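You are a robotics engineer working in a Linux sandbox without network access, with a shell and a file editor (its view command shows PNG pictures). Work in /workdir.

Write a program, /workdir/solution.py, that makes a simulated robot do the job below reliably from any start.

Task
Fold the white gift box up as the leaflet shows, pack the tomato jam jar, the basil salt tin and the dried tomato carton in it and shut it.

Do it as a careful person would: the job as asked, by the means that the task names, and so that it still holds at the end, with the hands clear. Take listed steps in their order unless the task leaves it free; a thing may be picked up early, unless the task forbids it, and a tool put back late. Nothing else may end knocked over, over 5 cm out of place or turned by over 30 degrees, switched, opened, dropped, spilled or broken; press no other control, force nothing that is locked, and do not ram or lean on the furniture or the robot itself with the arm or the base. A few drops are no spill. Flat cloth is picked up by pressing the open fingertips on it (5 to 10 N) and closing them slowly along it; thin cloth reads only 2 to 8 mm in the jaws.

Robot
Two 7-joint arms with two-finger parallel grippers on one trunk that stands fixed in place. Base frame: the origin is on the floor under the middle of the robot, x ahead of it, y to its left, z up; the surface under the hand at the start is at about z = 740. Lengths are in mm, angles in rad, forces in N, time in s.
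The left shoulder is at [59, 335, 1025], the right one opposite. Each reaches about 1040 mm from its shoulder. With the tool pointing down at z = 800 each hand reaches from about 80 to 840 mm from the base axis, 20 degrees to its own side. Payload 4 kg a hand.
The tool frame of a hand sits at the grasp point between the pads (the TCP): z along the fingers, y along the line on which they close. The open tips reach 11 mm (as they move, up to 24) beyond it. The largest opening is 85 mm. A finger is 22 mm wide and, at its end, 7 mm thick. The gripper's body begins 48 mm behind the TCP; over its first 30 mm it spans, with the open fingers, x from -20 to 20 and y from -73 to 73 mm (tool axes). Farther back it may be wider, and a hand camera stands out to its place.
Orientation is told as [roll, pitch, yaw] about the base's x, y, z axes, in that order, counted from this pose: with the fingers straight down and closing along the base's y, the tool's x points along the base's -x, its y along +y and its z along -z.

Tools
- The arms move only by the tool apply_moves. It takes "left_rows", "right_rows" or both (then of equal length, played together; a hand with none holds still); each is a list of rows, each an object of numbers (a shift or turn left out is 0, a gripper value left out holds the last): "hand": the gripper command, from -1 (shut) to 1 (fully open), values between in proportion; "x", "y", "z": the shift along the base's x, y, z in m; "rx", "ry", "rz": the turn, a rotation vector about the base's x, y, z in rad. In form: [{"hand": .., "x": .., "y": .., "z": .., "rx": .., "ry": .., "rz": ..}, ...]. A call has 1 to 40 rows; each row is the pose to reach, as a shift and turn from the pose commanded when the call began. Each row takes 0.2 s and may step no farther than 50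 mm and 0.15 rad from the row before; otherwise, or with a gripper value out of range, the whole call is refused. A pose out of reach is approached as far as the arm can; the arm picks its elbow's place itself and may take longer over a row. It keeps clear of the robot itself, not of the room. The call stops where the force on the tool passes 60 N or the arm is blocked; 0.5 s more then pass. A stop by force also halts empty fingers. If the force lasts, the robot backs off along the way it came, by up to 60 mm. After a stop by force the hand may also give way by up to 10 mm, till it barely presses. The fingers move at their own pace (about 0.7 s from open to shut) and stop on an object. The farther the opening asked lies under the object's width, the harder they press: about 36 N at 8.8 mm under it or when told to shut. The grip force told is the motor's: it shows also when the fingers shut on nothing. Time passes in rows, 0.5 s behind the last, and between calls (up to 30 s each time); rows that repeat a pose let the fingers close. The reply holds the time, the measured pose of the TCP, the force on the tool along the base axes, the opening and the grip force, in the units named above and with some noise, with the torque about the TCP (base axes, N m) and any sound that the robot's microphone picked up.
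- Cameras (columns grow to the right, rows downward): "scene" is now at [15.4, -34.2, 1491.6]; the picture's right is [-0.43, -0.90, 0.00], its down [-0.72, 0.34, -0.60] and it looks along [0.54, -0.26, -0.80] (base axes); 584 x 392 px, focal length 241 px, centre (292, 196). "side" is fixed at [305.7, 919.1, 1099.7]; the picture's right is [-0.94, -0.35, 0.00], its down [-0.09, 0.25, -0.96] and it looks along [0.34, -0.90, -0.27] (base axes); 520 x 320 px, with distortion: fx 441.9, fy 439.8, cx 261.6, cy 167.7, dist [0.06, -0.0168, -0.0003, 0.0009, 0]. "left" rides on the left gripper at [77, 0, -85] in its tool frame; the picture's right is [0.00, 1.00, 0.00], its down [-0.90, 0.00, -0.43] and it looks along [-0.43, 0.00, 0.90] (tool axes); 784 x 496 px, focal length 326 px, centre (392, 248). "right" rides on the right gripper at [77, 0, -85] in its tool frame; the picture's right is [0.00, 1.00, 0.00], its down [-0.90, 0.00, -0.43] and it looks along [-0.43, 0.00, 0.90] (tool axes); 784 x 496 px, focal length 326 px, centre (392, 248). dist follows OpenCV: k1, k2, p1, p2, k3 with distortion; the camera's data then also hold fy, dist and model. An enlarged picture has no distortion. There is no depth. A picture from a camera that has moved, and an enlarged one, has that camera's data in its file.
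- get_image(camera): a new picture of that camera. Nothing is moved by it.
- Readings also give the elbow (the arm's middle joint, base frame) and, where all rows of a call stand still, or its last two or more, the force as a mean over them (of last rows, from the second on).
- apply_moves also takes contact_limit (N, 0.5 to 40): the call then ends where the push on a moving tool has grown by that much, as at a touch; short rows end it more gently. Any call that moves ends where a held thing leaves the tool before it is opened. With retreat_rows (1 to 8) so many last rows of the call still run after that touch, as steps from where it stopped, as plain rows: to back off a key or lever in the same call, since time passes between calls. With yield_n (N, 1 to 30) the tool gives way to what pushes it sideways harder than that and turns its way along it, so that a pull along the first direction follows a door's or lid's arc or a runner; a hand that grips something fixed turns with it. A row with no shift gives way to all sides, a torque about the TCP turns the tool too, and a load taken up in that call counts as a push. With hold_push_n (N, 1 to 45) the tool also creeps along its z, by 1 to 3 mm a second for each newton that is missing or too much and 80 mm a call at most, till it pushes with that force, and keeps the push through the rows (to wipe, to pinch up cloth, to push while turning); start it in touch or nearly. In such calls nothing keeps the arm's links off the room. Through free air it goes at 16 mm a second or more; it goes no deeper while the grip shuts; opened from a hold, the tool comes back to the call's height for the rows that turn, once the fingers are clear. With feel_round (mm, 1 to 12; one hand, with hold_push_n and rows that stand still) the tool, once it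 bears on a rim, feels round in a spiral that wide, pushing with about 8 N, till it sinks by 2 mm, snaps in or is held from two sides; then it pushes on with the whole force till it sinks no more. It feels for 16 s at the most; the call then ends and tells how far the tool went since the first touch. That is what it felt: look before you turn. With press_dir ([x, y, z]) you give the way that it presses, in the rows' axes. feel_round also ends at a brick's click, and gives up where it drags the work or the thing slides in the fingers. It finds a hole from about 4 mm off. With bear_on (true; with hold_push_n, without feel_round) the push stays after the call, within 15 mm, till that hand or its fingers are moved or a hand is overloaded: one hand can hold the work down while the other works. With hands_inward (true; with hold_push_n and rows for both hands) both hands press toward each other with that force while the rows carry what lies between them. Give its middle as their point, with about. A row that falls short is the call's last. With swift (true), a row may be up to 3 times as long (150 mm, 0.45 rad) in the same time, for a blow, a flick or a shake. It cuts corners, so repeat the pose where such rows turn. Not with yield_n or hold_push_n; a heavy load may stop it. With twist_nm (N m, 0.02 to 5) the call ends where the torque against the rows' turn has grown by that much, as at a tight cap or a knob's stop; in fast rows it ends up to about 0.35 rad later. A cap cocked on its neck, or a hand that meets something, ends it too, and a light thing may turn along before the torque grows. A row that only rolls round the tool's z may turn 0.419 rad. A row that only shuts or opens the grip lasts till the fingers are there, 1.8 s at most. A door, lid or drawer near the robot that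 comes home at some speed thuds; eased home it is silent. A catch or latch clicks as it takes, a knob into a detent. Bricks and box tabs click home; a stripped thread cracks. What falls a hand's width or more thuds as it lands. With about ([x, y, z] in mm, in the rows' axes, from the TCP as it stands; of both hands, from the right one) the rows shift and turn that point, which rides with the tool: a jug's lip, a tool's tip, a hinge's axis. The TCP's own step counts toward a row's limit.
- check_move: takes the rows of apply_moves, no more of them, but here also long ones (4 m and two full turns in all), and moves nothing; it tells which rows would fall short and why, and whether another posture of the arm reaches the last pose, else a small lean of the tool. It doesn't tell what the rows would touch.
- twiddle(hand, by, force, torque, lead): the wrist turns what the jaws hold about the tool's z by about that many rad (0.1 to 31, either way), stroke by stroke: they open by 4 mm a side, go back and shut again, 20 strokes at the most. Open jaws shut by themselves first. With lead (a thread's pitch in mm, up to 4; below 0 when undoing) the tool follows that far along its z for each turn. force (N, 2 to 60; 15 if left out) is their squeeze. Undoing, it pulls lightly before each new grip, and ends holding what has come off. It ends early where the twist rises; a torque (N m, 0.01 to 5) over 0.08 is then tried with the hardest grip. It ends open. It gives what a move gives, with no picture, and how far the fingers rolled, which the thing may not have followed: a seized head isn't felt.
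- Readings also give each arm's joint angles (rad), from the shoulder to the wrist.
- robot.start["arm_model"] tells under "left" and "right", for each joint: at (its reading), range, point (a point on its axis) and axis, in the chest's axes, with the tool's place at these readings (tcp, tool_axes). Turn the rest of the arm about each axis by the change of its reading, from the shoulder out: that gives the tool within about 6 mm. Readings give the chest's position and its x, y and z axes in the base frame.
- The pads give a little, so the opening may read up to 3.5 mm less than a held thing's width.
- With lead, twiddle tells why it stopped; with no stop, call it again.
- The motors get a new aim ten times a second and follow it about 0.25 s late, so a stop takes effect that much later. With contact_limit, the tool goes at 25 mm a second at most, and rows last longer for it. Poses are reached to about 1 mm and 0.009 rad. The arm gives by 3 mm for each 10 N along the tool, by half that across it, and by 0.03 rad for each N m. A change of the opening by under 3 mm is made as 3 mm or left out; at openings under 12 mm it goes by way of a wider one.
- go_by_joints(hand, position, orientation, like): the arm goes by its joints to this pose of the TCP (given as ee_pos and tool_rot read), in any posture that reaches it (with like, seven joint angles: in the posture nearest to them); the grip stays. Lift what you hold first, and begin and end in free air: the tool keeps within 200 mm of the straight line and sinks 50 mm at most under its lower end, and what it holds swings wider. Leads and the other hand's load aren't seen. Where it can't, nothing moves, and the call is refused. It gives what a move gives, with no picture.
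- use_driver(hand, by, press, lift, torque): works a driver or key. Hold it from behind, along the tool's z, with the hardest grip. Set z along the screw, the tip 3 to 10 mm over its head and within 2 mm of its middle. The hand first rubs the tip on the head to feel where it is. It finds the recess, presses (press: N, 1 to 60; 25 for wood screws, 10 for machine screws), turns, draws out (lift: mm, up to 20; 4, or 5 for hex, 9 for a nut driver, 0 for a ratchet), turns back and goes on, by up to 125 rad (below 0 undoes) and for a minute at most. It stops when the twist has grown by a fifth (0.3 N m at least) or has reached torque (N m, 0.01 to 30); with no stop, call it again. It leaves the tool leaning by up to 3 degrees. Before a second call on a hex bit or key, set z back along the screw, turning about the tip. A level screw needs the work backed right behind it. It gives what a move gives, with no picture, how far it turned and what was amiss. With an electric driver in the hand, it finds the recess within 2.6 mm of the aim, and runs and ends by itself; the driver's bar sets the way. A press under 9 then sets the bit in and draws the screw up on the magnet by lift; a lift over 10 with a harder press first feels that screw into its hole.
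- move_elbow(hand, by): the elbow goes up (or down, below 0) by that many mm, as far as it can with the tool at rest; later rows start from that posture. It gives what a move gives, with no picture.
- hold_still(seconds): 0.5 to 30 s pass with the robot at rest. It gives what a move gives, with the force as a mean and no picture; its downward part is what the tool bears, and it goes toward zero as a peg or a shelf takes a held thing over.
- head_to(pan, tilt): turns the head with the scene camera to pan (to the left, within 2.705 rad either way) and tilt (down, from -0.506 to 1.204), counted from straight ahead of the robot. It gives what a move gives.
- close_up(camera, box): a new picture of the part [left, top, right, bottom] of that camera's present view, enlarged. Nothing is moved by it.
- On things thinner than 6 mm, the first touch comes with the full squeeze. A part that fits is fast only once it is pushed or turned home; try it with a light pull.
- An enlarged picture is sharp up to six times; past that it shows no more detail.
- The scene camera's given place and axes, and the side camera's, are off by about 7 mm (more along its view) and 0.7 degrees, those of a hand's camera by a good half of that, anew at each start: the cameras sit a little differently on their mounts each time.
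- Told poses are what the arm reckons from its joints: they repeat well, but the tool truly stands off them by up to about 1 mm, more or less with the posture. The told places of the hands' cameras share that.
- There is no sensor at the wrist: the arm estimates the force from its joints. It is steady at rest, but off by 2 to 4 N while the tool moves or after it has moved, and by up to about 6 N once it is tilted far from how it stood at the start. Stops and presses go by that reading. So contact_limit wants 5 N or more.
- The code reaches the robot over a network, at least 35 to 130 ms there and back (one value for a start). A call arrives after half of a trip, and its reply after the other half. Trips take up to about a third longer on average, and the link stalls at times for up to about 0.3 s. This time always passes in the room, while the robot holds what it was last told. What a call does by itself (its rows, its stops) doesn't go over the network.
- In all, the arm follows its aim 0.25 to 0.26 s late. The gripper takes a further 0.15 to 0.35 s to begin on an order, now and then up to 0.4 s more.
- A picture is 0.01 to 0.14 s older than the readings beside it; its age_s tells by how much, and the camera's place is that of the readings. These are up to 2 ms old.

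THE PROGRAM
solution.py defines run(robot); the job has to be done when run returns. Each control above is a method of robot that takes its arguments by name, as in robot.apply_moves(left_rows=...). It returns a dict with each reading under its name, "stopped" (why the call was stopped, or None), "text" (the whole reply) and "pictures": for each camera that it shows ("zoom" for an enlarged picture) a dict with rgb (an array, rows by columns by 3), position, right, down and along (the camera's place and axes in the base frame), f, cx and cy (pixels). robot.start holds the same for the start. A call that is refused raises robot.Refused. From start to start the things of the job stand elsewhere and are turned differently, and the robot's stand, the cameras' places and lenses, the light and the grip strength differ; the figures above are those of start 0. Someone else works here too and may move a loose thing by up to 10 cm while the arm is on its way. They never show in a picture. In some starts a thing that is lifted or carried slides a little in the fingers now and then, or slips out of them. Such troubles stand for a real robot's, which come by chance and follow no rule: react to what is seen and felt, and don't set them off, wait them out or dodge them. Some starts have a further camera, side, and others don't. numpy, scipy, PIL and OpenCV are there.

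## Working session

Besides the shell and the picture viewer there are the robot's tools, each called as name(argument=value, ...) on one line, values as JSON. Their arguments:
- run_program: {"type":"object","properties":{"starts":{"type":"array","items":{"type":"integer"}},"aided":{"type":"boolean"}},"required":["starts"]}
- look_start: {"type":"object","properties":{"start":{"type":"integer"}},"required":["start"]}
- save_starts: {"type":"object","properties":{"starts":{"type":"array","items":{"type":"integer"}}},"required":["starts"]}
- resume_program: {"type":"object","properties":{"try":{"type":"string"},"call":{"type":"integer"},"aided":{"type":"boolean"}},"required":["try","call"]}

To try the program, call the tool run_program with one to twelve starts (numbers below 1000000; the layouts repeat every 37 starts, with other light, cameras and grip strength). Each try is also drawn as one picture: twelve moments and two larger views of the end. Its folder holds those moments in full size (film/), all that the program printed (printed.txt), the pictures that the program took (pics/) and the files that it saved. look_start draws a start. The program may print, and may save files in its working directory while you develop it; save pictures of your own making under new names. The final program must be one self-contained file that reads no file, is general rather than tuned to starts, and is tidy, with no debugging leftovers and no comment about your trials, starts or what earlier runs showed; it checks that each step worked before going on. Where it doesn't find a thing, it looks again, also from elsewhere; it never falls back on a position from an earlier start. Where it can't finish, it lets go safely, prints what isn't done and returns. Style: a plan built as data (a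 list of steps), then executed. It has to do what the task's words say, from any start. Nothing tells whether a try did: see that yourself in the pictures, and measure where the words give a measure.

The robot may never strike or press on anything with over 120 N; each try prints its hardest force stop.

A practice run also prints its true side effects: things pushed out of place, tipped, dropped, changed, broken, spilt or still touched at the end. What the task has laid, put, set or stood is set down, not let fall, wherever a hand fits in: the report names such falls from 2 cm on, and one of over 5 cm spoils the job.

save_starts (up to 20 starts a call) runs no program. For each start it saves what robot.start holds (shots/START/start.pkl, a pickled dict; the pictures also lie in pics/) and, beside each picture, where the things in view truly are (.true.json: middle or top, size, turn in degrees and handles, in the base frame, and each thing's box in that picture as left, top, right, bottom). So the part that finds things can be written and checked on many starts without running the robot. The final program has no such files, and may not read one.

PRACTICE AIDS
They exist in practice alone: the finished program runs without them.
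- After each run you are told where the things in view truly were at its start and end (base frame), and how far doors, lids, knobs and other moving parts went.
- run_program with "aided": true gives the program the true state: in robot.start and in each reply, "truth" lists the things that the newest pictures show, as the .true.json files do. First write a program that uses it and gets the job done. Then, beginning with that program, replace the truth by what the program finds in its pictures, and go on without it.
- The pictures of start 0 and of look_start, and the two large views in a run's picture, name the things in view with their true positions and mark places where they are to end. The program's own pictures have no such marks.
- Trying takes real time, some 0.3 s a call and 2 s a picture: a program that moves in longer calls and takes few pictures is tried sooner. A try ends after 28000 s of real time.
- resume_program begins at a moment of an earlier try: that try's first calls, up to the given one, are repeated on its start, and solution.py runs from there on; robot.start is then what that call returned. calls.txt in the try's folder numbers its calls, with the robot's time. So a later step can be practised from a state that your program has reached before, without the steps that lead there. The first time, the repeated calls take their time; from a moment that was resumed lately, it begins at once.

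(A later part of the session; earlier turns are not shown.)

```bash
cd /workdir; cat src/a_head.py src/e_arms.py src/f_job.py src/i_plan.py src/z_dbg.py src/mk.sh gaps.py
```

```text
"""Fold the white gift box from its flat blank, pack the three goods in it and shut it.

Lengths are in mm and angles in degrees. The box's own axes are u (across, to the robot's left when
the lid points at the robot), v (from the front wall to the lid) and w (up from the table).
"""
import math
from contextlib import suppress
from dataclasses import dataclass, field, replace
from functools import partial
from typing import Callable, NamedTuple

import cv2
import numpy as np
from scipy.ndimage import map_coordinates
from scipy.spatial.transform import Rotation

TABLE = 740.0
HANDS = ("left", "right")
SIGN = {"left": 1, "right": -1}
OTHER = {"left": "right", "right": "left"}


class Stuck(Exception):
    """A move or a look did not give what the step needs."""


class Lost(Stuck):
    """What the fingers held has left them."""


def vec(*values):
    return np.array(values, float)


def unit(v):
    return v / np.maximum(np.linalg.norm(v, axis=-1, keepdims=True), 1e-9)


def cos(deg):
    return math.cos(math.radians(deg))


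def sin(deg):
    return math.sin(math.radians(deg))


def wrap(deg, span=360):
    return (deg + span / 2) % span - span / 2


def turn(axis, deg):
    """Rotation matrix about "x", "y", "z" or a unit vector."""
    x, y, z = np.eye(3)["xyz".index(axis)] if isinstance(axis, str) else axis
    k = np.array([[0, -z, y], [z, 0, -x], [-y, x, 0]])
    return np.eye(3) + sin(deg) * k + (1 - cos(deg)) * k @ k


# ---------------------------------------------------------------- the arms

TIP = 24.0
DOWN = np.diag([-1.0, 1.0, -1.0])
CAMERA_BACK, CAMERA_FRONT, CAMERA_OUT = 0, 180, 270
FACE = -11.0
SHOULDERS = {hand: vec(59, s * 335, 1025) for hand, s in SIGN.items()}
WRIST, REACH = 309.5, 724.0


class Pose(NamedTuple):
    at: np.ndarray
    axes: np.ndarray
    opening: float = 0.0

    def shifted(self, by):
        return self._replace(at=self.at + by)

    def wrist(self):
        return self.at - WRIST * self.axes[:, 2]


def within_reach(hand, pose):
    """The pose, leant toward the shoulder about its fingertip as far as the arm's length makes necessary."""
    tip = pose.at + TIP * pose.axes[:, 2]
    for _ in range(60):
        if np.linalg.norm(pose.wrist() - SHOULDERS[hand]) <= REACH:
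            break
        axes = turn(unit(np.cross(pose.axes[:, 2], tip - SHOULDERS[hand])), 0.5) @ pose.axes
        pose = Pose(tip - TIP * axes[:, 2], axes, pose.opening)
    return pose


def finger(box, u, v, w, spin, lean_u=0.0, lean_v=0.0, opening=0.0, edge=0.0, depth=TIP):
    """The tool with its tip at (u, v, w) and its top leaning toward +u and +v.

    Spin 0 has the camera on the lid's side and 270 toward +u. With edge=FACE it is the tip's
    edge on the side away from the camera that lies at the point.
    """
    axes = turn("z", box.yaw) @ turn("x", -lean_v) @ turn("y", lean_u) @ turn("z", spin - 90) @ DOWN
    return Pose(box.at(u, v, w) - axes @ vec(edge, 0, depth), axes, opening)


def lean_and_heading(hand, axes):
    """Split an orientation into a lean and a turn about the vertical, within the span that the wrist allows."""
    upright = Rotation.align_vectors([[0, 0, -1]], [axes[:, 2]])[0]
    x = upright.apply(axes[:, 0])
    s = SIGN[hand]
    return -upright.as_rotvec(), s * (wrap(s * math.degrees(math.atan2(-x[1], -x[0])) - 135) + 135)


def turning(hand, a, b, count=4):
    """Poses from a to b that keep the wrist off its stop."""
    (lean_a, head_a), (lean_b, head_b) = lean_and_heading(hand, a.axes), lean_and_heading(hand, b.axes)
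    return [Pose(a.at + k * (b.at - a.at), Rotation.from_rotvec(lean_a + k * (lean_b - lean_a)).as_matrix()
                 @ turn("z", head_a + k * (head_b - head_a)) @ DOWN, b.opening) for k in np.arange(1, count + 1) / count]


class Arms:
    """Moves the hands along lists of poses and keeps track of what they were last told."""

    def __init__(self, robot):
        self.robot, self.state = robot, robot.start
        self.aim = {hand: self.pose(hand) for hand in HANDS}
        self.clicks = 0

    def pose(self, hand):
        axes = Rotation.from_euler("xyz", self.state[f"{hand}_tool_rot"]).as_matrix() @ DOWN
        return Pose(vec(*self.state[f"{hand}_ee_pos"]), axes, min(85.0, self.state[f"{hand}_opening"]))

    def lag(self, hand):
        """How far the hand is held off its aim; the arm is a spring, so this tells the push."""
        return self.pose(hand).at - self.aim[hand].at

    def call(self, name, **arguments):
        try:
            self.state = getattr(self.robot, name)(**arguments)
        except self.robot.Refused as refusal:
            raise Stuck(f"{name} was refused: {refusal}")
        self.clicks += sum(line.count("click") for line in self.state["text"].splitlines() if line.startswith("heard"))

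    def aim_where_it_is(self, hands):
        for hand in hands:
            self.aim[hand] = self.pose(hand)._replace(opening=self.aim[hand].opening)

    def rows(self, paths, step, swing):
        """Both hands' paths, cut into equally many rows of at most step mm and swing rad."""
        rows = {hand: [self.aim[hand]] for hand in paths}
        for i in range(max(map(len, paths.values()))):
            legs = {}
            for hand, path in paths.items():
                a, b = rows[hand][-1], within_reach(hand, path[min(i, len(path) - 1)])
                legs[hand] = a, b, Rotation.from_matrix(b.axes @ a.axes.T).as_rotvec()
            need = max(max(np.linalg.norm(b.at - a.at) / step, np.linalg.norm(spin) / swing, 0.01 * abs(b.opening - a.opening))
                       for a, b, spin in legs.values())
            count = math.ceil(need - 1e-3)
            for hand, (a, b, spin) in legs.items():
                rows[hand] += [Pose(a.at + k * (b.at - a.at), Rotation.from_rotvec(k * spin).as_matrix() @ a.axes, b.opening)
                               for k in np.arange(1, count + 1) / max(count, 1)]
        return rows

    def move(self, paths, step=30.0, swing=0.12, wait=1, airborne=False, **options):
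        """Play the paths. An airborne right arm near the side wall goes in short stretches and minds its elbow."""
        rows = {hand: poses[1:] + poses[-1:] * wait for hand, poses in self.rows(paths, step, swing).items()}
        near_wall = airborne and any(pose.wrist()[1] < -120 for pose in rows.get("right", ()))
        length = 4 if near_wall else 40
        for first in range(0, max(map(len, rows.values())), length):
            if near_wall:
                self.mind_elbow()
            batch = {hand: poses[first:first + length] for hand, poses in rows.items()}
            self.call("apply_moves", **options,
                      **{f"{hand}_rows": [self.row(hand, pose) for pose in poses] for hand, poses in batch.items()})
            self.aim.update({hand: poses[-1] for hand, poses in batch.items()})
            short = [line for line in self.state["text"].splitlines() if "out of reach" in line]
            if self.state["stopped"] or short:
                self.aim_where_it_is(HANDS if "commanded pose is now the measured" in self.state["text"] else paths)
                why = self.state["stopped"] or short[0]
                raise Lost(why) if "left the tool" in why else Stuck(why)

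    def row(self, hand, pose):
        aim = self.aim[hand]
        values = (pose.opening / 42.5 - 1, *(pose.at - aim.at) / 1000, *Rotation.from_matrix(pose.axes @ aim.axes.T).as_rotvec())
        return dict(zip(("hand", "x", "y", "z", "rx", "ry", "rz"), map(float, values)))

    def go(self, hand, *poses, **how):
        self.move({hand: poses}, **how)

    def force(self, hand):
        return vec(*self.state[f"{hand}_contact_force"])

    def push(self, hand):
        return self.force(hand)[2]

    def press(self, hand, pose, force, brace=0):
        """Come down on what lies a little above pose and bear on it with about this force, braced by a sideways shift."""
        idle = self.push(hand)
        self.go(hand, pose, step=6)
        sunk = self.lag(hand)[2]
        if sunk < 2:
            raise Stuck("nothing lies under the fingertip")
        stiffness = np.clip((self.push(hand) - idle) / sunk, 1.5, 3.5)
        if force / stiffness > sunk + 2:
            self.go(hand, pose.shifted(brace + vec(0, 0, sunk - force / stiffness)), step=4)

    def travel(self, goals, height=110):
        """Up, across and down. Two hands that have far to turn do it apart, each on its own side."""
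        ends = {}
        for hand, goal in goals.items():
            top = max(TABLE + TIP + height, goal.at[2])
            ends[hand] = [pose.shifted(vec(0, 0, max(0, top - pose.at[2]))) for pose in (self.aim[hand], goal)]
        far = any(abs(lean_and_heading(hand, a.axes)[1] - lean_and_heading(hand, b.axes)[1]) > 60 for hand, (a, b) in ends.items())
        middle = np.mean([pose.at[1] for pair in ends.values() for pose in pair])
        paths = {}
        for hand, pair in ends.items():
            s = SIGN[hand]
            apart = [pose.shifted(vec(0, s * max(0, 160 - s * (pose.at[1] - middle)), 0)) for pose in pair]
            a, b = apart if far and len(goals) == 2 else pair
            paths[hand] = [pair[0], a, *turning(hand, a, b), pair[1], goals[hand]]
        self.move(paths, step=40, swing=0.145, airborne=True)

    def mind_elbow(self):
        """Bring the right elbow up if it hangs out toward the side wall."""
        elbow = vec(*self.state["right_elbow"]) - SHOULDERS["right"]
        arm = unit(self.pose("right").wrist() - SHOULDERS["right"])
        outward = unit(elbow - (elbow @ arm) * arm) @ unit(np.cross(arm, [0, 0, 1]))
        if elbow[1] < 170 and outward > (0.25 if elbow[1] > -20 else 0.12):
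            self.call("move_elbow", hand="right", by=200)

    def back_off(self):
        """Ease off, let go of anything pinched and draw both hands back along their fingers, clear of the work."""
        def eased(hand):
            return self.pose(hand)._replace(opening=self.aim[hand].opening)

        def opened(hand):
            pinching = self.pose(hand).opening > 1.5
            return self.aim[hand]._replace(opening=min(85, self.pose(hand).opening + 12)) if pinching else self.aim[hand]

        def drawn_back(hand):
            aim = self.aim[hand]
            return aim.shifted(-50 * aim.axes[:, 2] * (aim.at[2] < TABLE + 220))

        with suppress(Stuck):
            self.mind_elbow()
        for stage in (eased, opened, drawn_back):
            with suppress(Stuck):
                self.move({hand: [stage(hand)] for hand in HANDS}, step=10, wait=2)


# ---------------------------------------------------------------- what is known of the work

LOCKED = {"front wall": 90, "wall top": 84, "inner wall": 95, "left side": 89, "right side": 89,
          "left front ear": 90, "right front ear": 90}

# Outlooks of the hands on the box, as (v, w, lean). A flap's fold shows best from above the lid, a shut lid's height aslant.
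OVER_TRAY, OVER_LID, ASLANT = (55, 150, 15), (200, 165, 15), (0, 170, 40)


class Job:
    def __init__(self, robot):
        self.robot, self.arms = robot, Arms(robot)
        self.mounts = {camera: np.zeros(6) for camera in (*HANDS, "scene")}
        self.box = Box(580, 60, 50)
        self.found = self.calibrated = self.locked = False
        self.places = {}
        self.packed = {}
        self.lane = 170.0
        self.table_edge = None

    def view(self, camera):
        return View(camera, self.robot.get_image(camera=camera)["pictures"][camera], self.mounts[camera])

    def clear_height(self):
        """A height at which a fingertip passes over the box."""
        placed = self.box.placings()
        return 45 - TABLE + max((PANELS[name].corners @ r.T + t)[:, 2].max() for name, (r, t) in placed.items())

    def travel(self, **goals):
        self.arms.travel(goals, max(100, self.clear_height()))

    def views_of_box(self, outlook=OVER_TRAY, nudge=0):
        """Both hands' pictures of the box from above its two sides."""
        v, w, lean = outlook
        x, y, _ = self.box.at(0, v, 0)
        over = Box(np.clip(x + nudge, 380, 600), np.clip(y, -60, 220), 90)
        self.travel(**{hand: finger(over, s * 80, 0, w, s * CAMERA_OUT, s * lean) for hand, s in SIGN.items()})
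        return [self.view(hand) for hand in HANDS]

    def look(self, expected=None, outlook=OVER_TRAY):
        """Bring the box's place and folds up to date; look from elsewhere if the pictures don't bear it out."""
        expected = expected or {}
        for nudge in (0, -60, 60):
            try:
                views = self.views_of_box(outlook, nudge)
            except Stuck:
                self.arms.back_off()
                continue
            box = find_box(self.box, views, expected, LOCKED if self.locked else (), not self.calibrated)
            if box:
                self.box = box
                return views
        raise Stuck("the box can't be made out")

    def note_goods(self, views):
        for good in GOODS:
            places = [place for place in (find_good(good, view) for view in views) if place is not None]
            if places:
                self.places[good] = places[0]

    def in_box_axes(self, place):
        return self.box.local(vec(*place[:2], TABLE))[:2]

    def floor(self, place):
        """How high above the table a good stands at this place: on the tray's bottom or on the table itself."""
        return CARD if np.abs(self.in_box_axes(place)).max() < 84 else 0

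    def sight(self, good, camera):
        """Where a new picture shows the good, in the tray or outside it, or None."""
        view = self.view(camera)
        for floor in (CARD, 0):
            place = find_good(good, view, TABLE + floor)
            if place is not None and self.floor(place) == floor:
                return place


# ---------------------------------------------------------------- the plan

class Step(NamedTuple):
    """act is tried until done holds. After each try the box is looked at, unless expected (the folds it should leave) is None."""
    name: str
    act: Callable
    done: Callable
    expected: dict = None
    tries: int = 4
    outlook: tuple = OVER_TRAY


def folds_within(ranges):
    return lambda job: all(low <= job.box.folds[name] <= high for name, (low, high) in ranges.items())


def rolled(job):
    return job.box.folds["wall top"] + job.box.folds["inner wall"]


def side_step(hand):
    return Step(f"fold up the {hand} side", partial(fold_side, hand=hand), folds_within({f"{hand} side": (68, 105)}),
                {f"{hand} side": 81, f"{hand} front ear": -30, f"{hand} back ear": -30}, tries=8)


def ear_step(hand, end, over):
    name = f"{hand} {'front' if end < 0 else 'back'} ear"
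    return Step(f"fold in the {name}", partial(fold_ear, hand=hand, end=end, over=over), folds_within({name: (72, 110)}), {name: 90})


def wing_step(hand):
    name = f"{hand} wing"
    return Step(f"crease the {name}", partial(fold_wing, hand=hand), folds_within({name: (84, 110)}), {name: 92}, tries=8)


def shift_step(name, to_x):
    return Step(name, partial(shift_tray, to_x=to_x), partial(tray_at, to_x=to_x), {})


def lid_is_shut(job):
    return job.box.folds["back wall"] > 82 and job.box.folds["back wall"] + job.box.folds["lid"] > 177


PLAN = [
    Step("find the blank", survey, lambda job: job.found),
    Step("slide the blank to the work place", drag_blank, blank_in_place, tries=12),
    Step("check the hand cameras", calibrate, lambda job: job.calibrated),
    *[side_step(hand) for hand in HANDS],
    *[ear_step(hand, -1, 172) for hand in HANDS],
    Step("crease the inner wall", curl_inner_wall, lambda job: rolled(job) > 15, {"inner wall": 32}),
    Step("roll the front wall in", roll_front, lambda job: job.locked, {"front wall": 45}),
    *[ear_step(hand, 1, 175) for hand in HANDS],
    Step("find the table's edge", find_table_edge, lambda job: job.table_edge is not None),
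    shift_step("bring the lid onto the table", flap_work_x),
    Step("fold the back wall", fold_back, folds_within({"back wall": (11, 95)}), {"back wall": BACK_REST, "lid": 0}),
    *[wing_step(hand) for hand in HANDS],
    Step("crease the flap", fold_flap, folds_within({"flap": (40, 100)}), {"flap": 57}, tries=6, outlook=OVER_LID),
    shift_step("bring the tray near", lambda job: LID_WORK_X),
    *[Step(f"pack the {good.name}", partial(pack, good=good), lambda job, good=good: good in job.packed, {}, 6) for good in GOODS],
    Step("shut the lid", shut_lid, lid_is_shut, {"back wall": 88, "lid": 92, "flap": 88}, outlook=ASLANT),
]


def carry_out(job, step):
    for _ in range(step.tries):
        if step.done(job):
            break
        expected = step.expected
        try:
            step.act(job)
        except Stuck as trouble:
            print(f"{step.name}: {trouble}")
            job.arms.back_off()
            expected = expected or ({} if job.found else None)
        if expected is not None:
            job.look(expected, step.outlook)
    return step.done(job)


def run(robot):
    job = Job(robot)
    for index, step in enumerate(PLAN):
        try:
            done = carry_out(job, step)
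        except Stuck as trouble:
            print(f"{step.name}: {trouble}")
            done = False
        if not done:
            print("Not done:", "; ".join(left.name for left in PLAN[index:]))
            return
    print("The box is folded, packed and shut.")


# ================= DEBUG LAYER =================
import pickle, time, sys
ABBR = {"left side": "LS", "right side": "RS", "left front ear": "LFE", "right front ear": "RFE", "left back ear": "LBE", "right back ear": "RBE", "front wall": "FW", "wall top": "WT", "inner wall": "IW", "back wall": "BW", "lid": "LID", "flap": "FL", "left wing": "LW", "right wing": "RW"}
DBG = {"folds": dict.fromkeys(CREASES, 0.0), "pose": None, "log": [], "shown": dict.fromkeys(CREASES, 0.0), "job": None, "n": 0, "goods": {}}
LOGF = open("moves.txt", "w", buffering=1); STEPF = open("steps.txt", "w", buffering=1)
def _mine(n):
    n = n.replace("white gift box ", "").replace("lid wing", "wing").replace("lid flap", "flap")
    return n.replace("left", "R#").replace("right", "left").replace("R#", "right")
def _truth(r):
    for t in r.get("truth") or []:
        if t["name"] == "white gift box":
            d = 81.5 * (1 - cos(t["tilt"]))
            DBG["pose"] = (t["centre"][0] + d * sin(t["yaw"]), t["centre"][1] - d * cos(t["yaw"]), t["yaw"], t["tilt"])
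        elif "now" in t: DBG["folds"][_mine(t["name"])] = t["now"]
        elif "gift" not in t["name"] and "centre" in t: DBG["goods"][t["name"]] = (*t["centre"], t.get("yaw"), t.get("tilt"))
class Spy:
    def __init__(self, robot): self.r, self.start, self.Refused = robot, robot.start, robot.Refused
    def __getattr__(self, name):
        def f(**kw):
            r = getattr(self.r, name)(**kw); _truth(r); DBG["n"] += 1
            if name == "get_image": DBG["log"].append(("pic", DBG["n"], kw["camera"], DBG["pose"], dict(DBG["folds"]), dict(DBG["goods"])))
            if "time_s" in r: DBG["t"] = r["time_s"]; DBG["r"] = r
            return r
        return f
def _line(arms, tag):
    r = arms.state; box = DBG["job"].box
    s = f"{DBG['n']} t={r['time_s']} {tag}"
    for h in HANDS:
        p = arms.pose(h); f = vec(*r[h + "_contact_force"]) @ turn("z", box.yaw)
        s += f" {h[0].upper()}{np.round(box.local(p.at + p.axes[:, 2] * TIP), 1).tolist()} e{np.linalg.norm(arms.lag(h)):.1f} f{np.round(f).astype(int).tolist()}" + (f" o{p.opening:.1f}/{r[h + '_gripper_force']:.0f}" if p.opening > 1 else "")
    s += f" gap{DBG.get('gap', 99):.0f}/{_gap(*map(arms.pose, HANDS)):.0f}"
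    s += f" elb{r['right_elbow'][1]:.0f}"
    if DBG["pose"]: s += " box%.0f,%.0f,%.0f,%.0f" % DBG["pose"]
    if arms.pose("right").opening > 30: s += " z" + ",".join(f"{g[2]:.0f}" for g in DBG["goods"].values())
    for n in CREASES:
        if abs(DBG["folds"][n] - DBG["shown"][n]) >= 1.5: s += f" {ABBR[n]}={DBG['folds'][n]:.0f}"; DBG["shown"][n] = DBG["folds"][n]
    extra = [l[:200] for l in r["text"].split("\n") if not any(l.startswith(k) for k in ("time_s", "left_", "right_", "chest", "head", "stops so far", "left joints", "right joints"))]
    print(s.replace(", ", ","), *extra, file=LOGF)
    extra = [e for e in extra if "hardest" not in e]
    if any("heard" not in e for e in extra): print("  !", DBG["n"], tag, *extra)
_BOX = [((-11, -9, 0), (11, 9, 40)), ((-20, -40, 40), (20, 40, 70)), ((-20, -65, 70), (20, 65, 105)), ((-20, -45, 105), (20, 45, 125)),
        ((-55, -18, 104), (-30, 18, 148)), ((60, -22, 100), (102, 22, 148)), ((35, -43, 158), (80, 43, 196))]
_CYL = [(38, 122, 262), (48, 262, 380)]
def _pts():
    P = [np.stack(np.meshgrid(*[np.linspace(a, b, max(2, int((b - a) / 9) + 1)) for a, b in zip(lo, hi)]), -1).reshape(-1, 3) for lo, hi in _BOX]
    P += [vec(*[(r * cos(a), r * sin(a), h) for a in range(0, 360, 15) for h in np.linspace(lo, hi, 12)]) for r, lo, hi in _CYL]
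    return np.vstack(P)
_P = _pts()
def _gap(a, b):
    if np.linalg.norm(a.at - b.at) > 330: return 99
    def one(a, b):
        q = (a.at + (_P * (1, 1, -1) + (0, 0, TIP)) @ a.axes.T - b.at) @ b.axes; q[:, 2] = TIP - q[:, 2]; best = 99
        for lo, hi in _BOX:
            d = np.maximum(lo - q, q - hi); best = min(best, (np.linalg.norm(np.maximum(d, 0), axis=1) + np.minimum(d.max(1), 0)).min())
        for r, lo, hi in _CYL:
            d = np.c_[np.hypot(q[:, 0], q[:, 1]) - r, np.maximum(lo - q[:, 2], q[:, 2] - hi)]
            best = min(best, (np.linalg.norm(np.maximum(d, 0), axis=1) + np.minimum(d.max(1), 0)).min())
        return best
    return min(one(a, b), one(b, a))
_rows = Arms.rows
def _r(self, paths, step, swing):
    rows = _rows(self, paths, step, swing); n = max(map(len, rows.values()))
    DBG["gap"] = min(_gap(*[rows[h][i] if h in rows else self.pose(h) for h in HANDS]) for i in range(n))
    return rows
Arms.rows = _r
_move = Arms.move
def _m(self, *a, **k):
    f = sys._getframe(1)
    while f.f_code.co_name in ("go", "travel"): f = f.f_back
    try: _move(self, *a, **k)
    finally: _line(self, f"{f.f_code.co_name}:{f.f_lineno}")
Arms.move = _m
_look = Job.look
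def _l(self, expected=None, outlook=OVER_TRAY):
    before, t0 = self.box, time.process_time()
    try: views = _look(self, expected, outlook)
    finally: DBG["log"].append(("look", DBG["n"], (before.x, before.y, before.yaw, before.folds), expected, {k: v.copy() for k, v in self.mounts.items()}))
    b = self.box; s = f"  look {b.x:.0f},{b.y:.0f},{b.yaw:.1f} " + " ".join(f"{ABBR[n]}={b.folds[n]:.0f}" for n in expected or {})
    if DBG["pose"]:
        s += f" err {b.x - DBG['pose'][0]:.1f},{b.y - DBG['pose'][1]:.1f},{wrap(b.yaw - DBG['pose'][2]):.1f}"
        bad = {n: DBG["folds"][n] for n in CREASES if abs(b.folds[n] - DBG["folds"][n]) > 5}
        s += "".join(f" {ABBR[n]}:{b.folds[n]:.0f}!{v:.0f}" for n, v in bad.items())
        if OVERRIDE: self.box = b.folded(bad)
    s += " ag%d/%d" % agreement(b, views, 1.5)
    print(s, file=LOGF)
    DBG["last"] = s
    return views
Job.look = _l
_carry = carry_out
def carry_out(job, step):
    DBG["job"] = job; DBG["last"] = ""; n0 = DBG["n"]; count = [0]
    print("==", step.name, file=LOGF)
    def act(j): count[0] += 1; step.act(j)
    try: return _carry(job, step._replace(act=act))
    finally:
        print(f"{DBG['n']} t={DBG.get('t', 0):.0f} {step.name[-18:]} x{count[0]}{DBG['last']}", file=STEPF)
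        state = {k: v for k, v in job.__dict__.items() if k not in ("robot", "arms", "box", "places", "packed")}
        state.update(box=(job.box.x, job.box.y, job.box.yaw, job.box.folds), places={g.name: p for g, p in job.places.items()}, packed={g.name: p for g, p in job.packed.items()},
                     aim={h: tuple(p) for h, p in job.arms.aim.items()})
        DBG["log"].append(("step", DBG["n"], step.name, pickle.loads(pickle.dumps(state))))
        pickle.dump(DBG["log"], open("log.pkl", "wb"))
_run = run
def run(robot):
    global PLAN
    _truth(robot.start)
    if RESUME:
        state, name = RESUME
        init = Job.__init__
        def patched(self, robot):
            init(self, robot); s = dict(state)
            self.box = Box(*s.pop("box")); by = {g.name: g for g in GOODS}
            self.places = {by[k]: v for k, v in s.pop("places").items()}; self.packed = {by[k]: v for k, v in s.pop("packed").items()}
            self.arms.aim.update({h: Pose(*p) for h, p in s.pop("aim").items()} or {h: p._replace(opening=0) for h, p in self.arms.aim.items()}); self.__dict__.update(s)
            DBG["folds"].update(self.box.folds); DBG["shown"].update(self.box.folds)
        Job.__init__ = patched
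        PLAN = PLAN[[s.name for s in PLAN].index(name) + 1:]
    if UNTIL: PLAN = PLAN[:[s.name for s in PLAN].index(UNTIL) + 1]
    _run(Spy(robot))
OVERRIDE, RESUME, UNTIL = True, None, None
#!/bin/bash
# mk.sh final | mk.sh dbg [python line to append] | mk.sh res RUN CALL [python line]
cd /workdir/src; cat [a-i]_*.py > ../solution.py
if [ "$1" != final ]; then cat z_dbg.py >> ../solution.py; fi
if [ "$1" = dbg ]; then echo "$2" >> ../solution.py; fi
if [ "$1" = res ]; then python3 - "$2" "$3" >> ../solution.py <<'P'
import pickle,sys,glob,base64
log=pickle.load(open((glob.glob(f'/workdir/runs/{sys.argv[1]}/log.pkl')+glob.glob(f'/workdir/runs/{sys.argv[1]}_*/log.pkl'))[0],'rb'))
e=[e for e in log if e[0]=='step' and e[1]==int(sys.argv[2])][0]
print(f"import base64\nRESUME = pickle.loads(base64.b64decode({base64.b64encode(pickle.dumps((e[3],e[2])))!r}))\nDBG['n'] = {e[1]}")
P
echo "$4" >> ../solution.py; fi
python3 -m py_compile ../solution.py; python3 -m pyflakes ../solution.py 2>/dev/null | head
import re,sys,glob
for d in sorted(glob.glob(f'/workdir/runs/{sys.argv[1]}*')):
    step='';best={}
    for l in open(d+'/moves.txt'):
        if l.startswith('=='): step=l[3:].strip()
        m=re.search(r' gap(-?\d+)/(-?\d+)',l)
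        if m and min(map(int,m.groups()))<int(sys.argv[2]):
            k=(step[-14:],l.split()[2]); best[k]=min(best.get(k,(99,99)),tuple(map(int,m.groups())))
    print(d[-12:],*[f'{a}|{b} {c}/{e};' for (a,b),(c,e) in best.items()])
```

```bash
cd /workdir; cat src/h_pack.py; python3 gaps.py 082 30; cat runs/082*/steps.txt
```

```text
# ---------------------------------------------------------------- steps: packing

SHOULDER = SHOULDERS["right"]
STEEPEST_IN_BOX = 30
OVER_GOODS, OVER_WALL = 46, 66


class Grip(NamedTuple):
    """How the right hand takes a good: leaning back from the direction yaw, with the fingers closing across it."""
    good: Good
    yaw: float
    lean: float
    width: float
    spread: float

    def pose(self, x, y, yaw, lift):
        """The hand with the good's foot at (x, y), lift above the table, and the fingers spread wider than the good."""
        tip = max(5 + 11 * sin(self.lean), self.good.height - 22)
        return finger(Box(x, y, yaw), 0, 0, tip + lift, CAMERA_OUT, -self.lean, opening=min(85, self.width + self.spread), depth=22)

    def at(self, place, lift, back=0):
        pose = self.pose(*place[:2], self.yaw, lift)
        return pose.shifted(-back * pose.axes[:, 2])

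    def hovering(self, place):
        """The hand drawn back from the good, so that its camera sees all of it past the fingers."""
        pose = self.at(place, 8, 95)
        return pose.shifted(-20 * pose.axes[:, 0])

    def fits_box(self):
        return self.width == self.good.width and self.lean <= STEEPEST_IN_BOX


def choose_grip(job, good, place):
    """The most upright grip in reach, with the open fingers clear of the goods and the tray, and the arm of the wall."""
    away = math.degrees(math.atan2(place[1] - SHOULDER[1], place[0] - SHOULDER[0]))
    spread = 24
    if job.floor(place):
        ways, spread = [(job.box.yaw + good.oblong * wrap(place[2] - job.box.yaw, 180), good.width)], 12
    elif good.oblong:
        ways = [(wrap(place[2] + 90 * k), (good.width, good.length)[k % 2]) for k in range(4)]
    else:
        ways = [(away + off, good.width) for off in range(-80, 81, 20)]

    def cost(grip):
        pose = grip.at(place, 0)
        if abs(grip.yaw) > 115 + 25 * (grip.yaw > 0) or np.linalg.norm(grip.at(place, OVER_WALL).wrist() - SHOULDER) > REACH - 8:
            return math.inf
        fingers = [pose.at[:2] + s * (pose.opening / 2 + 6) * pose.axes[:2, 1] for s in (1, -1)]
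        gaps = [np.linalg.norm(f - there[:2]) - other.length / 2 for other, there in job.places.items()
                if other is not good for f in fingers]
        gap = min(29, *gaps, *(abs(np.abs(job.in_box_axes(f)).max() - 85) for f in fingers))
        walled = max(0, SHOULDER[1] + 60 - grip.hovering(place).wrist()[1])
        return grip.lean + 0.05 * abs(grip.yaw - away - 20) - 4 * gap + 0.01 * walled ** 2 + 100 * (not grip.fits_box())

    grip = min((Grip(good, yaw, lean, width, spread) for yaw, width in ways for lean in range(15, 61, 3)), key=cost)
    if cost(grip) == math.inf:
        raise Stuck(f"the {good.name} is out of reach")
    return grip


def hunt(job, good):
    """Look for a good that isn't where it was: with the head, and with the hands from several places."""
    for x, y, yaw in ((480, -160, 0), (700, -160, 10), (job.box.x, job.box.y, 90), (420, 40, 40), (680, 60, 40)):
        job.arms.travel({"right": finger(Box(x, y, yaw), 0, 0, 190, CAMERA_OUT, -25, opening=60)}, job.clear_height())
        for camera in ("right", "scene", "left"):
            place = job.sight(good, camera)
            if place is not None:
                return place
    raise Stuck(f"the {good.name} is nowhere to be seen")


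def grip_force(arms):
    readings = []
    for _ in range(3):
        arms.call("hold_still", seconds=0.5)
        readings.append(arms.state["right_gripper_force"])
    return np.mean(readings)


def pick(job, good):
    """Hover over the good until the picture shows it right under the fingers, then take it no harder than it needs."""
    arms = job.arms
    place = job.places.pop(good, None)
    for _ in range(5):
        if place is None:
            place = hunt(job, good)
        grip = choose_grip(job, good, place)
        near_box = max(arms.aim["right"].at[1], place[1]) > job.box.y - 150
        arms.travel({"right": grip.hovering(place)}, job.clear_height() if near_box else 70)
        before, place = place, job.sight(good, "right")
        if place is not None and np.linalg.norm((place - before)[:2]) < 20 and abs(wrap(place[2] - before[2], 180)) < 25:
            break
    else:
        raise Stuck(f"the {good.name} doesn't stay in view")
    job.places[good], floor = place, job.floor(place)
    grip = grip._replace(yaw=grip.yaw + good.oblong * wrap(place[2] - grip.yaw, 90))
    arms.go("right", grip.at(place, floor, 52), step=25, wait=0)
    arms.go("right", grip.at(place, floor), step=5, contact_limit=8)
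    for squeeze in good.squeezes:
        grip = grip._replace(spread=-squeeze)
        with suppress(Lost):
            arms.go("right", grip.at(place, floor), wait=3)
        if grip_force(arms) > good.force:
            return grip, place
        arms.go("right", grip._replace(spread=8).at(place, floor), wait=3)
    raise Stuck(f"the {good.name} isn't between the fingers")


def set_down(job, grip, place):
    arms, floor = job.arms, job.floor(place)
    arms.go("right", grip.at(place, floor + 14), step=12, wait=0)
    arms.go("right", grip.at(place, floor), step=4)
    opened = grip._replace(spread=9)
    arms.go("right", opened.at(place, floor), wait=3)
    arms.go("right", opened.at(place, floor, 50), opened.hovering(place), step=20)


def carry(job, grip, place, way):
    """Carry the held good through the way's (x, y, yaw, lift) and set it down under the last.

    If the arm is held up, the good goes back to where it stood; if it slips out, it is sought under the hand.
    """
    arms = job.arms
    poses = [grip.at(place, way[0][3])]
    for point in way:
        poses += turning("right", poses[-1], grip.pose(*point))
    try:
        arms.go("right", poses[0], step=15, wait=0)
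        arms.go("right", *poses, step=25, airborne=True)
    except Lost:
        job.places[grip.good] = vec(*arms.pose("right").at[:2], place[2])
        raise
    except Stuck:
        arms.mind_elbow()
        arms.go("right", *turning("right", arms.aim["right"], grip.at(place, OVER_WALL)), step=15, airborne=True)
        set_down(job, grip, place)
        raise
    x, y, yaw, _ = way[-1]
    job.places[grip.good] = vec(x, y, yaw + 90 * (grip.width != grip.good.width) if grip.good.oblong else 0)
    set_down(job, grip._replace(yaw=yaw), way[-1])


def free_spot(job, good):
    """A place on the table within easy reach, clear of the other goods and the tray."""
    others = [place[:2] for other, place in job.places.items() if other is not good] + [vec(job.box.x, job.box.y - 60)]
    spots = [vec(x, y) for x in (520, 600, 680) for y in (-170, -100, -30)]
    return max(spots, key=lambda spot: min(min(np.linalg.norm(spot - other), 130) for other in others) + spot[0] / 100)


def pack(job, good):
    """Take the good to its spot, straight in over the right side. One that can't be taken so is first set down nearer."""
    box = job.box

    def over(u, lift):
        return (*box.at(u, good.spot[1], 0)[:2], box.yaw, lift)

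    job.travel(left=finger(box, 250, 20, 170, CAMERA_OUT, 15))
    grip, place = pick(job, good)
    if not grip.fits_box() and not job.floor(place):
        carry(job, grip, place, [(*free_spot(job, good), 0, OVER_GOODS)])
        grip, place = pick(job, good)
    approach = [over(-190, OVER_GOODS), over(-145, OVER_WALL), over(good.spot[0], OVER_WALL)]
    carry(job, grip, place, [over(good.spot[0], 14)] if job.floor(place) else approach)
    place = job.sight(good, "right")
    if place is not None:
        job.places[good] = place
        if np.linalg.norm(job.in_box_axes(place) - good.spot) < 12:
            job.packed[good] = job.places.pop(good)
82_start6018  the left side|bend_over:845 0/4;  the left side|bend_over:846 -1/62; the right side|bend_over:845 1/7; the right side|bend_over:846 1/62; left front ear|fold_ear:885 11/26; left front ear|fold_ear:886 11/48; ight front ear|fold_ear:885 12/26; ight front ear|fold_ear:886 12/48;  front wall in|roll_front:928 28/30;  front wall in|roll_front:930 15/22;  front wall in|roll_front:933 11/15;  front wall in|roll_front:934 6/12;  front wall in|roll_front:935 1/8;  front wall in|roll_front:936 0/6;  front wall in|roll_front:938 -11/-3;  front wall in|roll_front:943 -6/38;  left back ear|fold_ear:885 11/26;  left back ear|fold_ear:886 11/47; right back ear|fold_ear:885 12/25; right back ear|fold_ear:886 12/49;  the back wall|fold_back:1009 6/10;  the back wall|fold_back:1010 6/81;  the left wing|bend_over:845 2/4;  the left wing|bend_over:846 2/51; the right wing|bend_over:845 1/4; the right wing|bend_over:846 1/51; shut the lid|swing_lid:1082 28/31; shut the lid|swing_lid:1083 13/14; shut the lid|swing_lid:1084 13/36; shut the lid|shut_lid:1094 16/16; shut the lid|shut_lid:1095 15/99;
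13 t=31 find the blank x1  look 554,107,133.6  err -0.8,0.4,-0.4 ag356/413
27 t=58  to the work place x2  look 493,169,94.9  err -1.8,0.9,-0.1 ag458/499
36 t=77 k the hand cameras x1
62 t=113 d up the left side x1  look 498,168,95.8 LS=84 LFE=-37 LBE=-36 err 0.9,0.1,-0.2 ag490/542
88 t=151  up the right side x1  look 500,167,96.0 RS=82 RFE=-34 RBE=-35 err 0.8,0.4,-0.0 ag539/602
95 t=174 the left front ear x1  look 500,168,95.9 LFE=87 err 1.1,-0.2,-0.1 ag523/600
102 t=194 he right front ear x1  look 500,168,96.0 RFE=87 err 1.4,0.8,-0.0 ag501/574
114 t=232 ase the inner wall x1  look 498,169,95.8 IW=37 err 0.9,-0.2,-0.2 ag509/577
138 t=291  the front wall in x1  look 499,170,95.7 FW=90 err 0.4,0.5,-0.3 WT:84!89 ag440/465
145 t=308  the left back ear x1  look 500,171,95.5 LBE=90 err 0.3,0.5,-0.5 WT:84!89 ag419/456
152 t=326 the right back ear x1  look 501,170,95.5 RBE=93 err 0.8,-0.2,-0.5 WT:84!89 ag429/455
155 t=334 d the table's edge x1
167 t=352 lid onto the table x1  look 569,170,90.2  err 0.2,0.5,0.2 ag411/448
183 t=404 fold the back wall x1  look 566,171,89.9 BW=19 LID=-1 err 0.3,1.1,-0.1 ag362/390
210 t=448 ease the left wing x1  look 567,171,90.1 LW=95 err 0.6,0.1,0.1 ag376/408
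237 t=487 ase the right wing x1  look 567,171,90.0 RW=97 err -0.2,-0.1,0.0 ag367/431
267 t=540 crease the flap x1  look 568,172,90.2 FL=58 err -1.1,0.6,0.2 ag403/473
278 t=559 ring the tray near x1  look 547,169,90.1  err 0.5,0.5,0.1 FL:62!55 ag361/430
307 t=605 the tomato jam jar x1  look 547,170,90.0  err 0.2,0.7,0.0 FL:67!55 ag371/433
337 t=651 the basil salt tin x1  look 547,170,90.0  err 0.2,0.7,0.0 FL:67!55 ag373/433
368 t=699 ried tomato carton x1  look 547,170,90.1  err 0.2,0.6,0.1 FL:64!55 ag360/431
398 t=770 shut the lid x1  look 551,170,90.2 BW=88 LID=93 FL=64 err 1.1,0.6,0.2 FL:64!87 LBE:75!89 RBE:75!89 ag262/455
```

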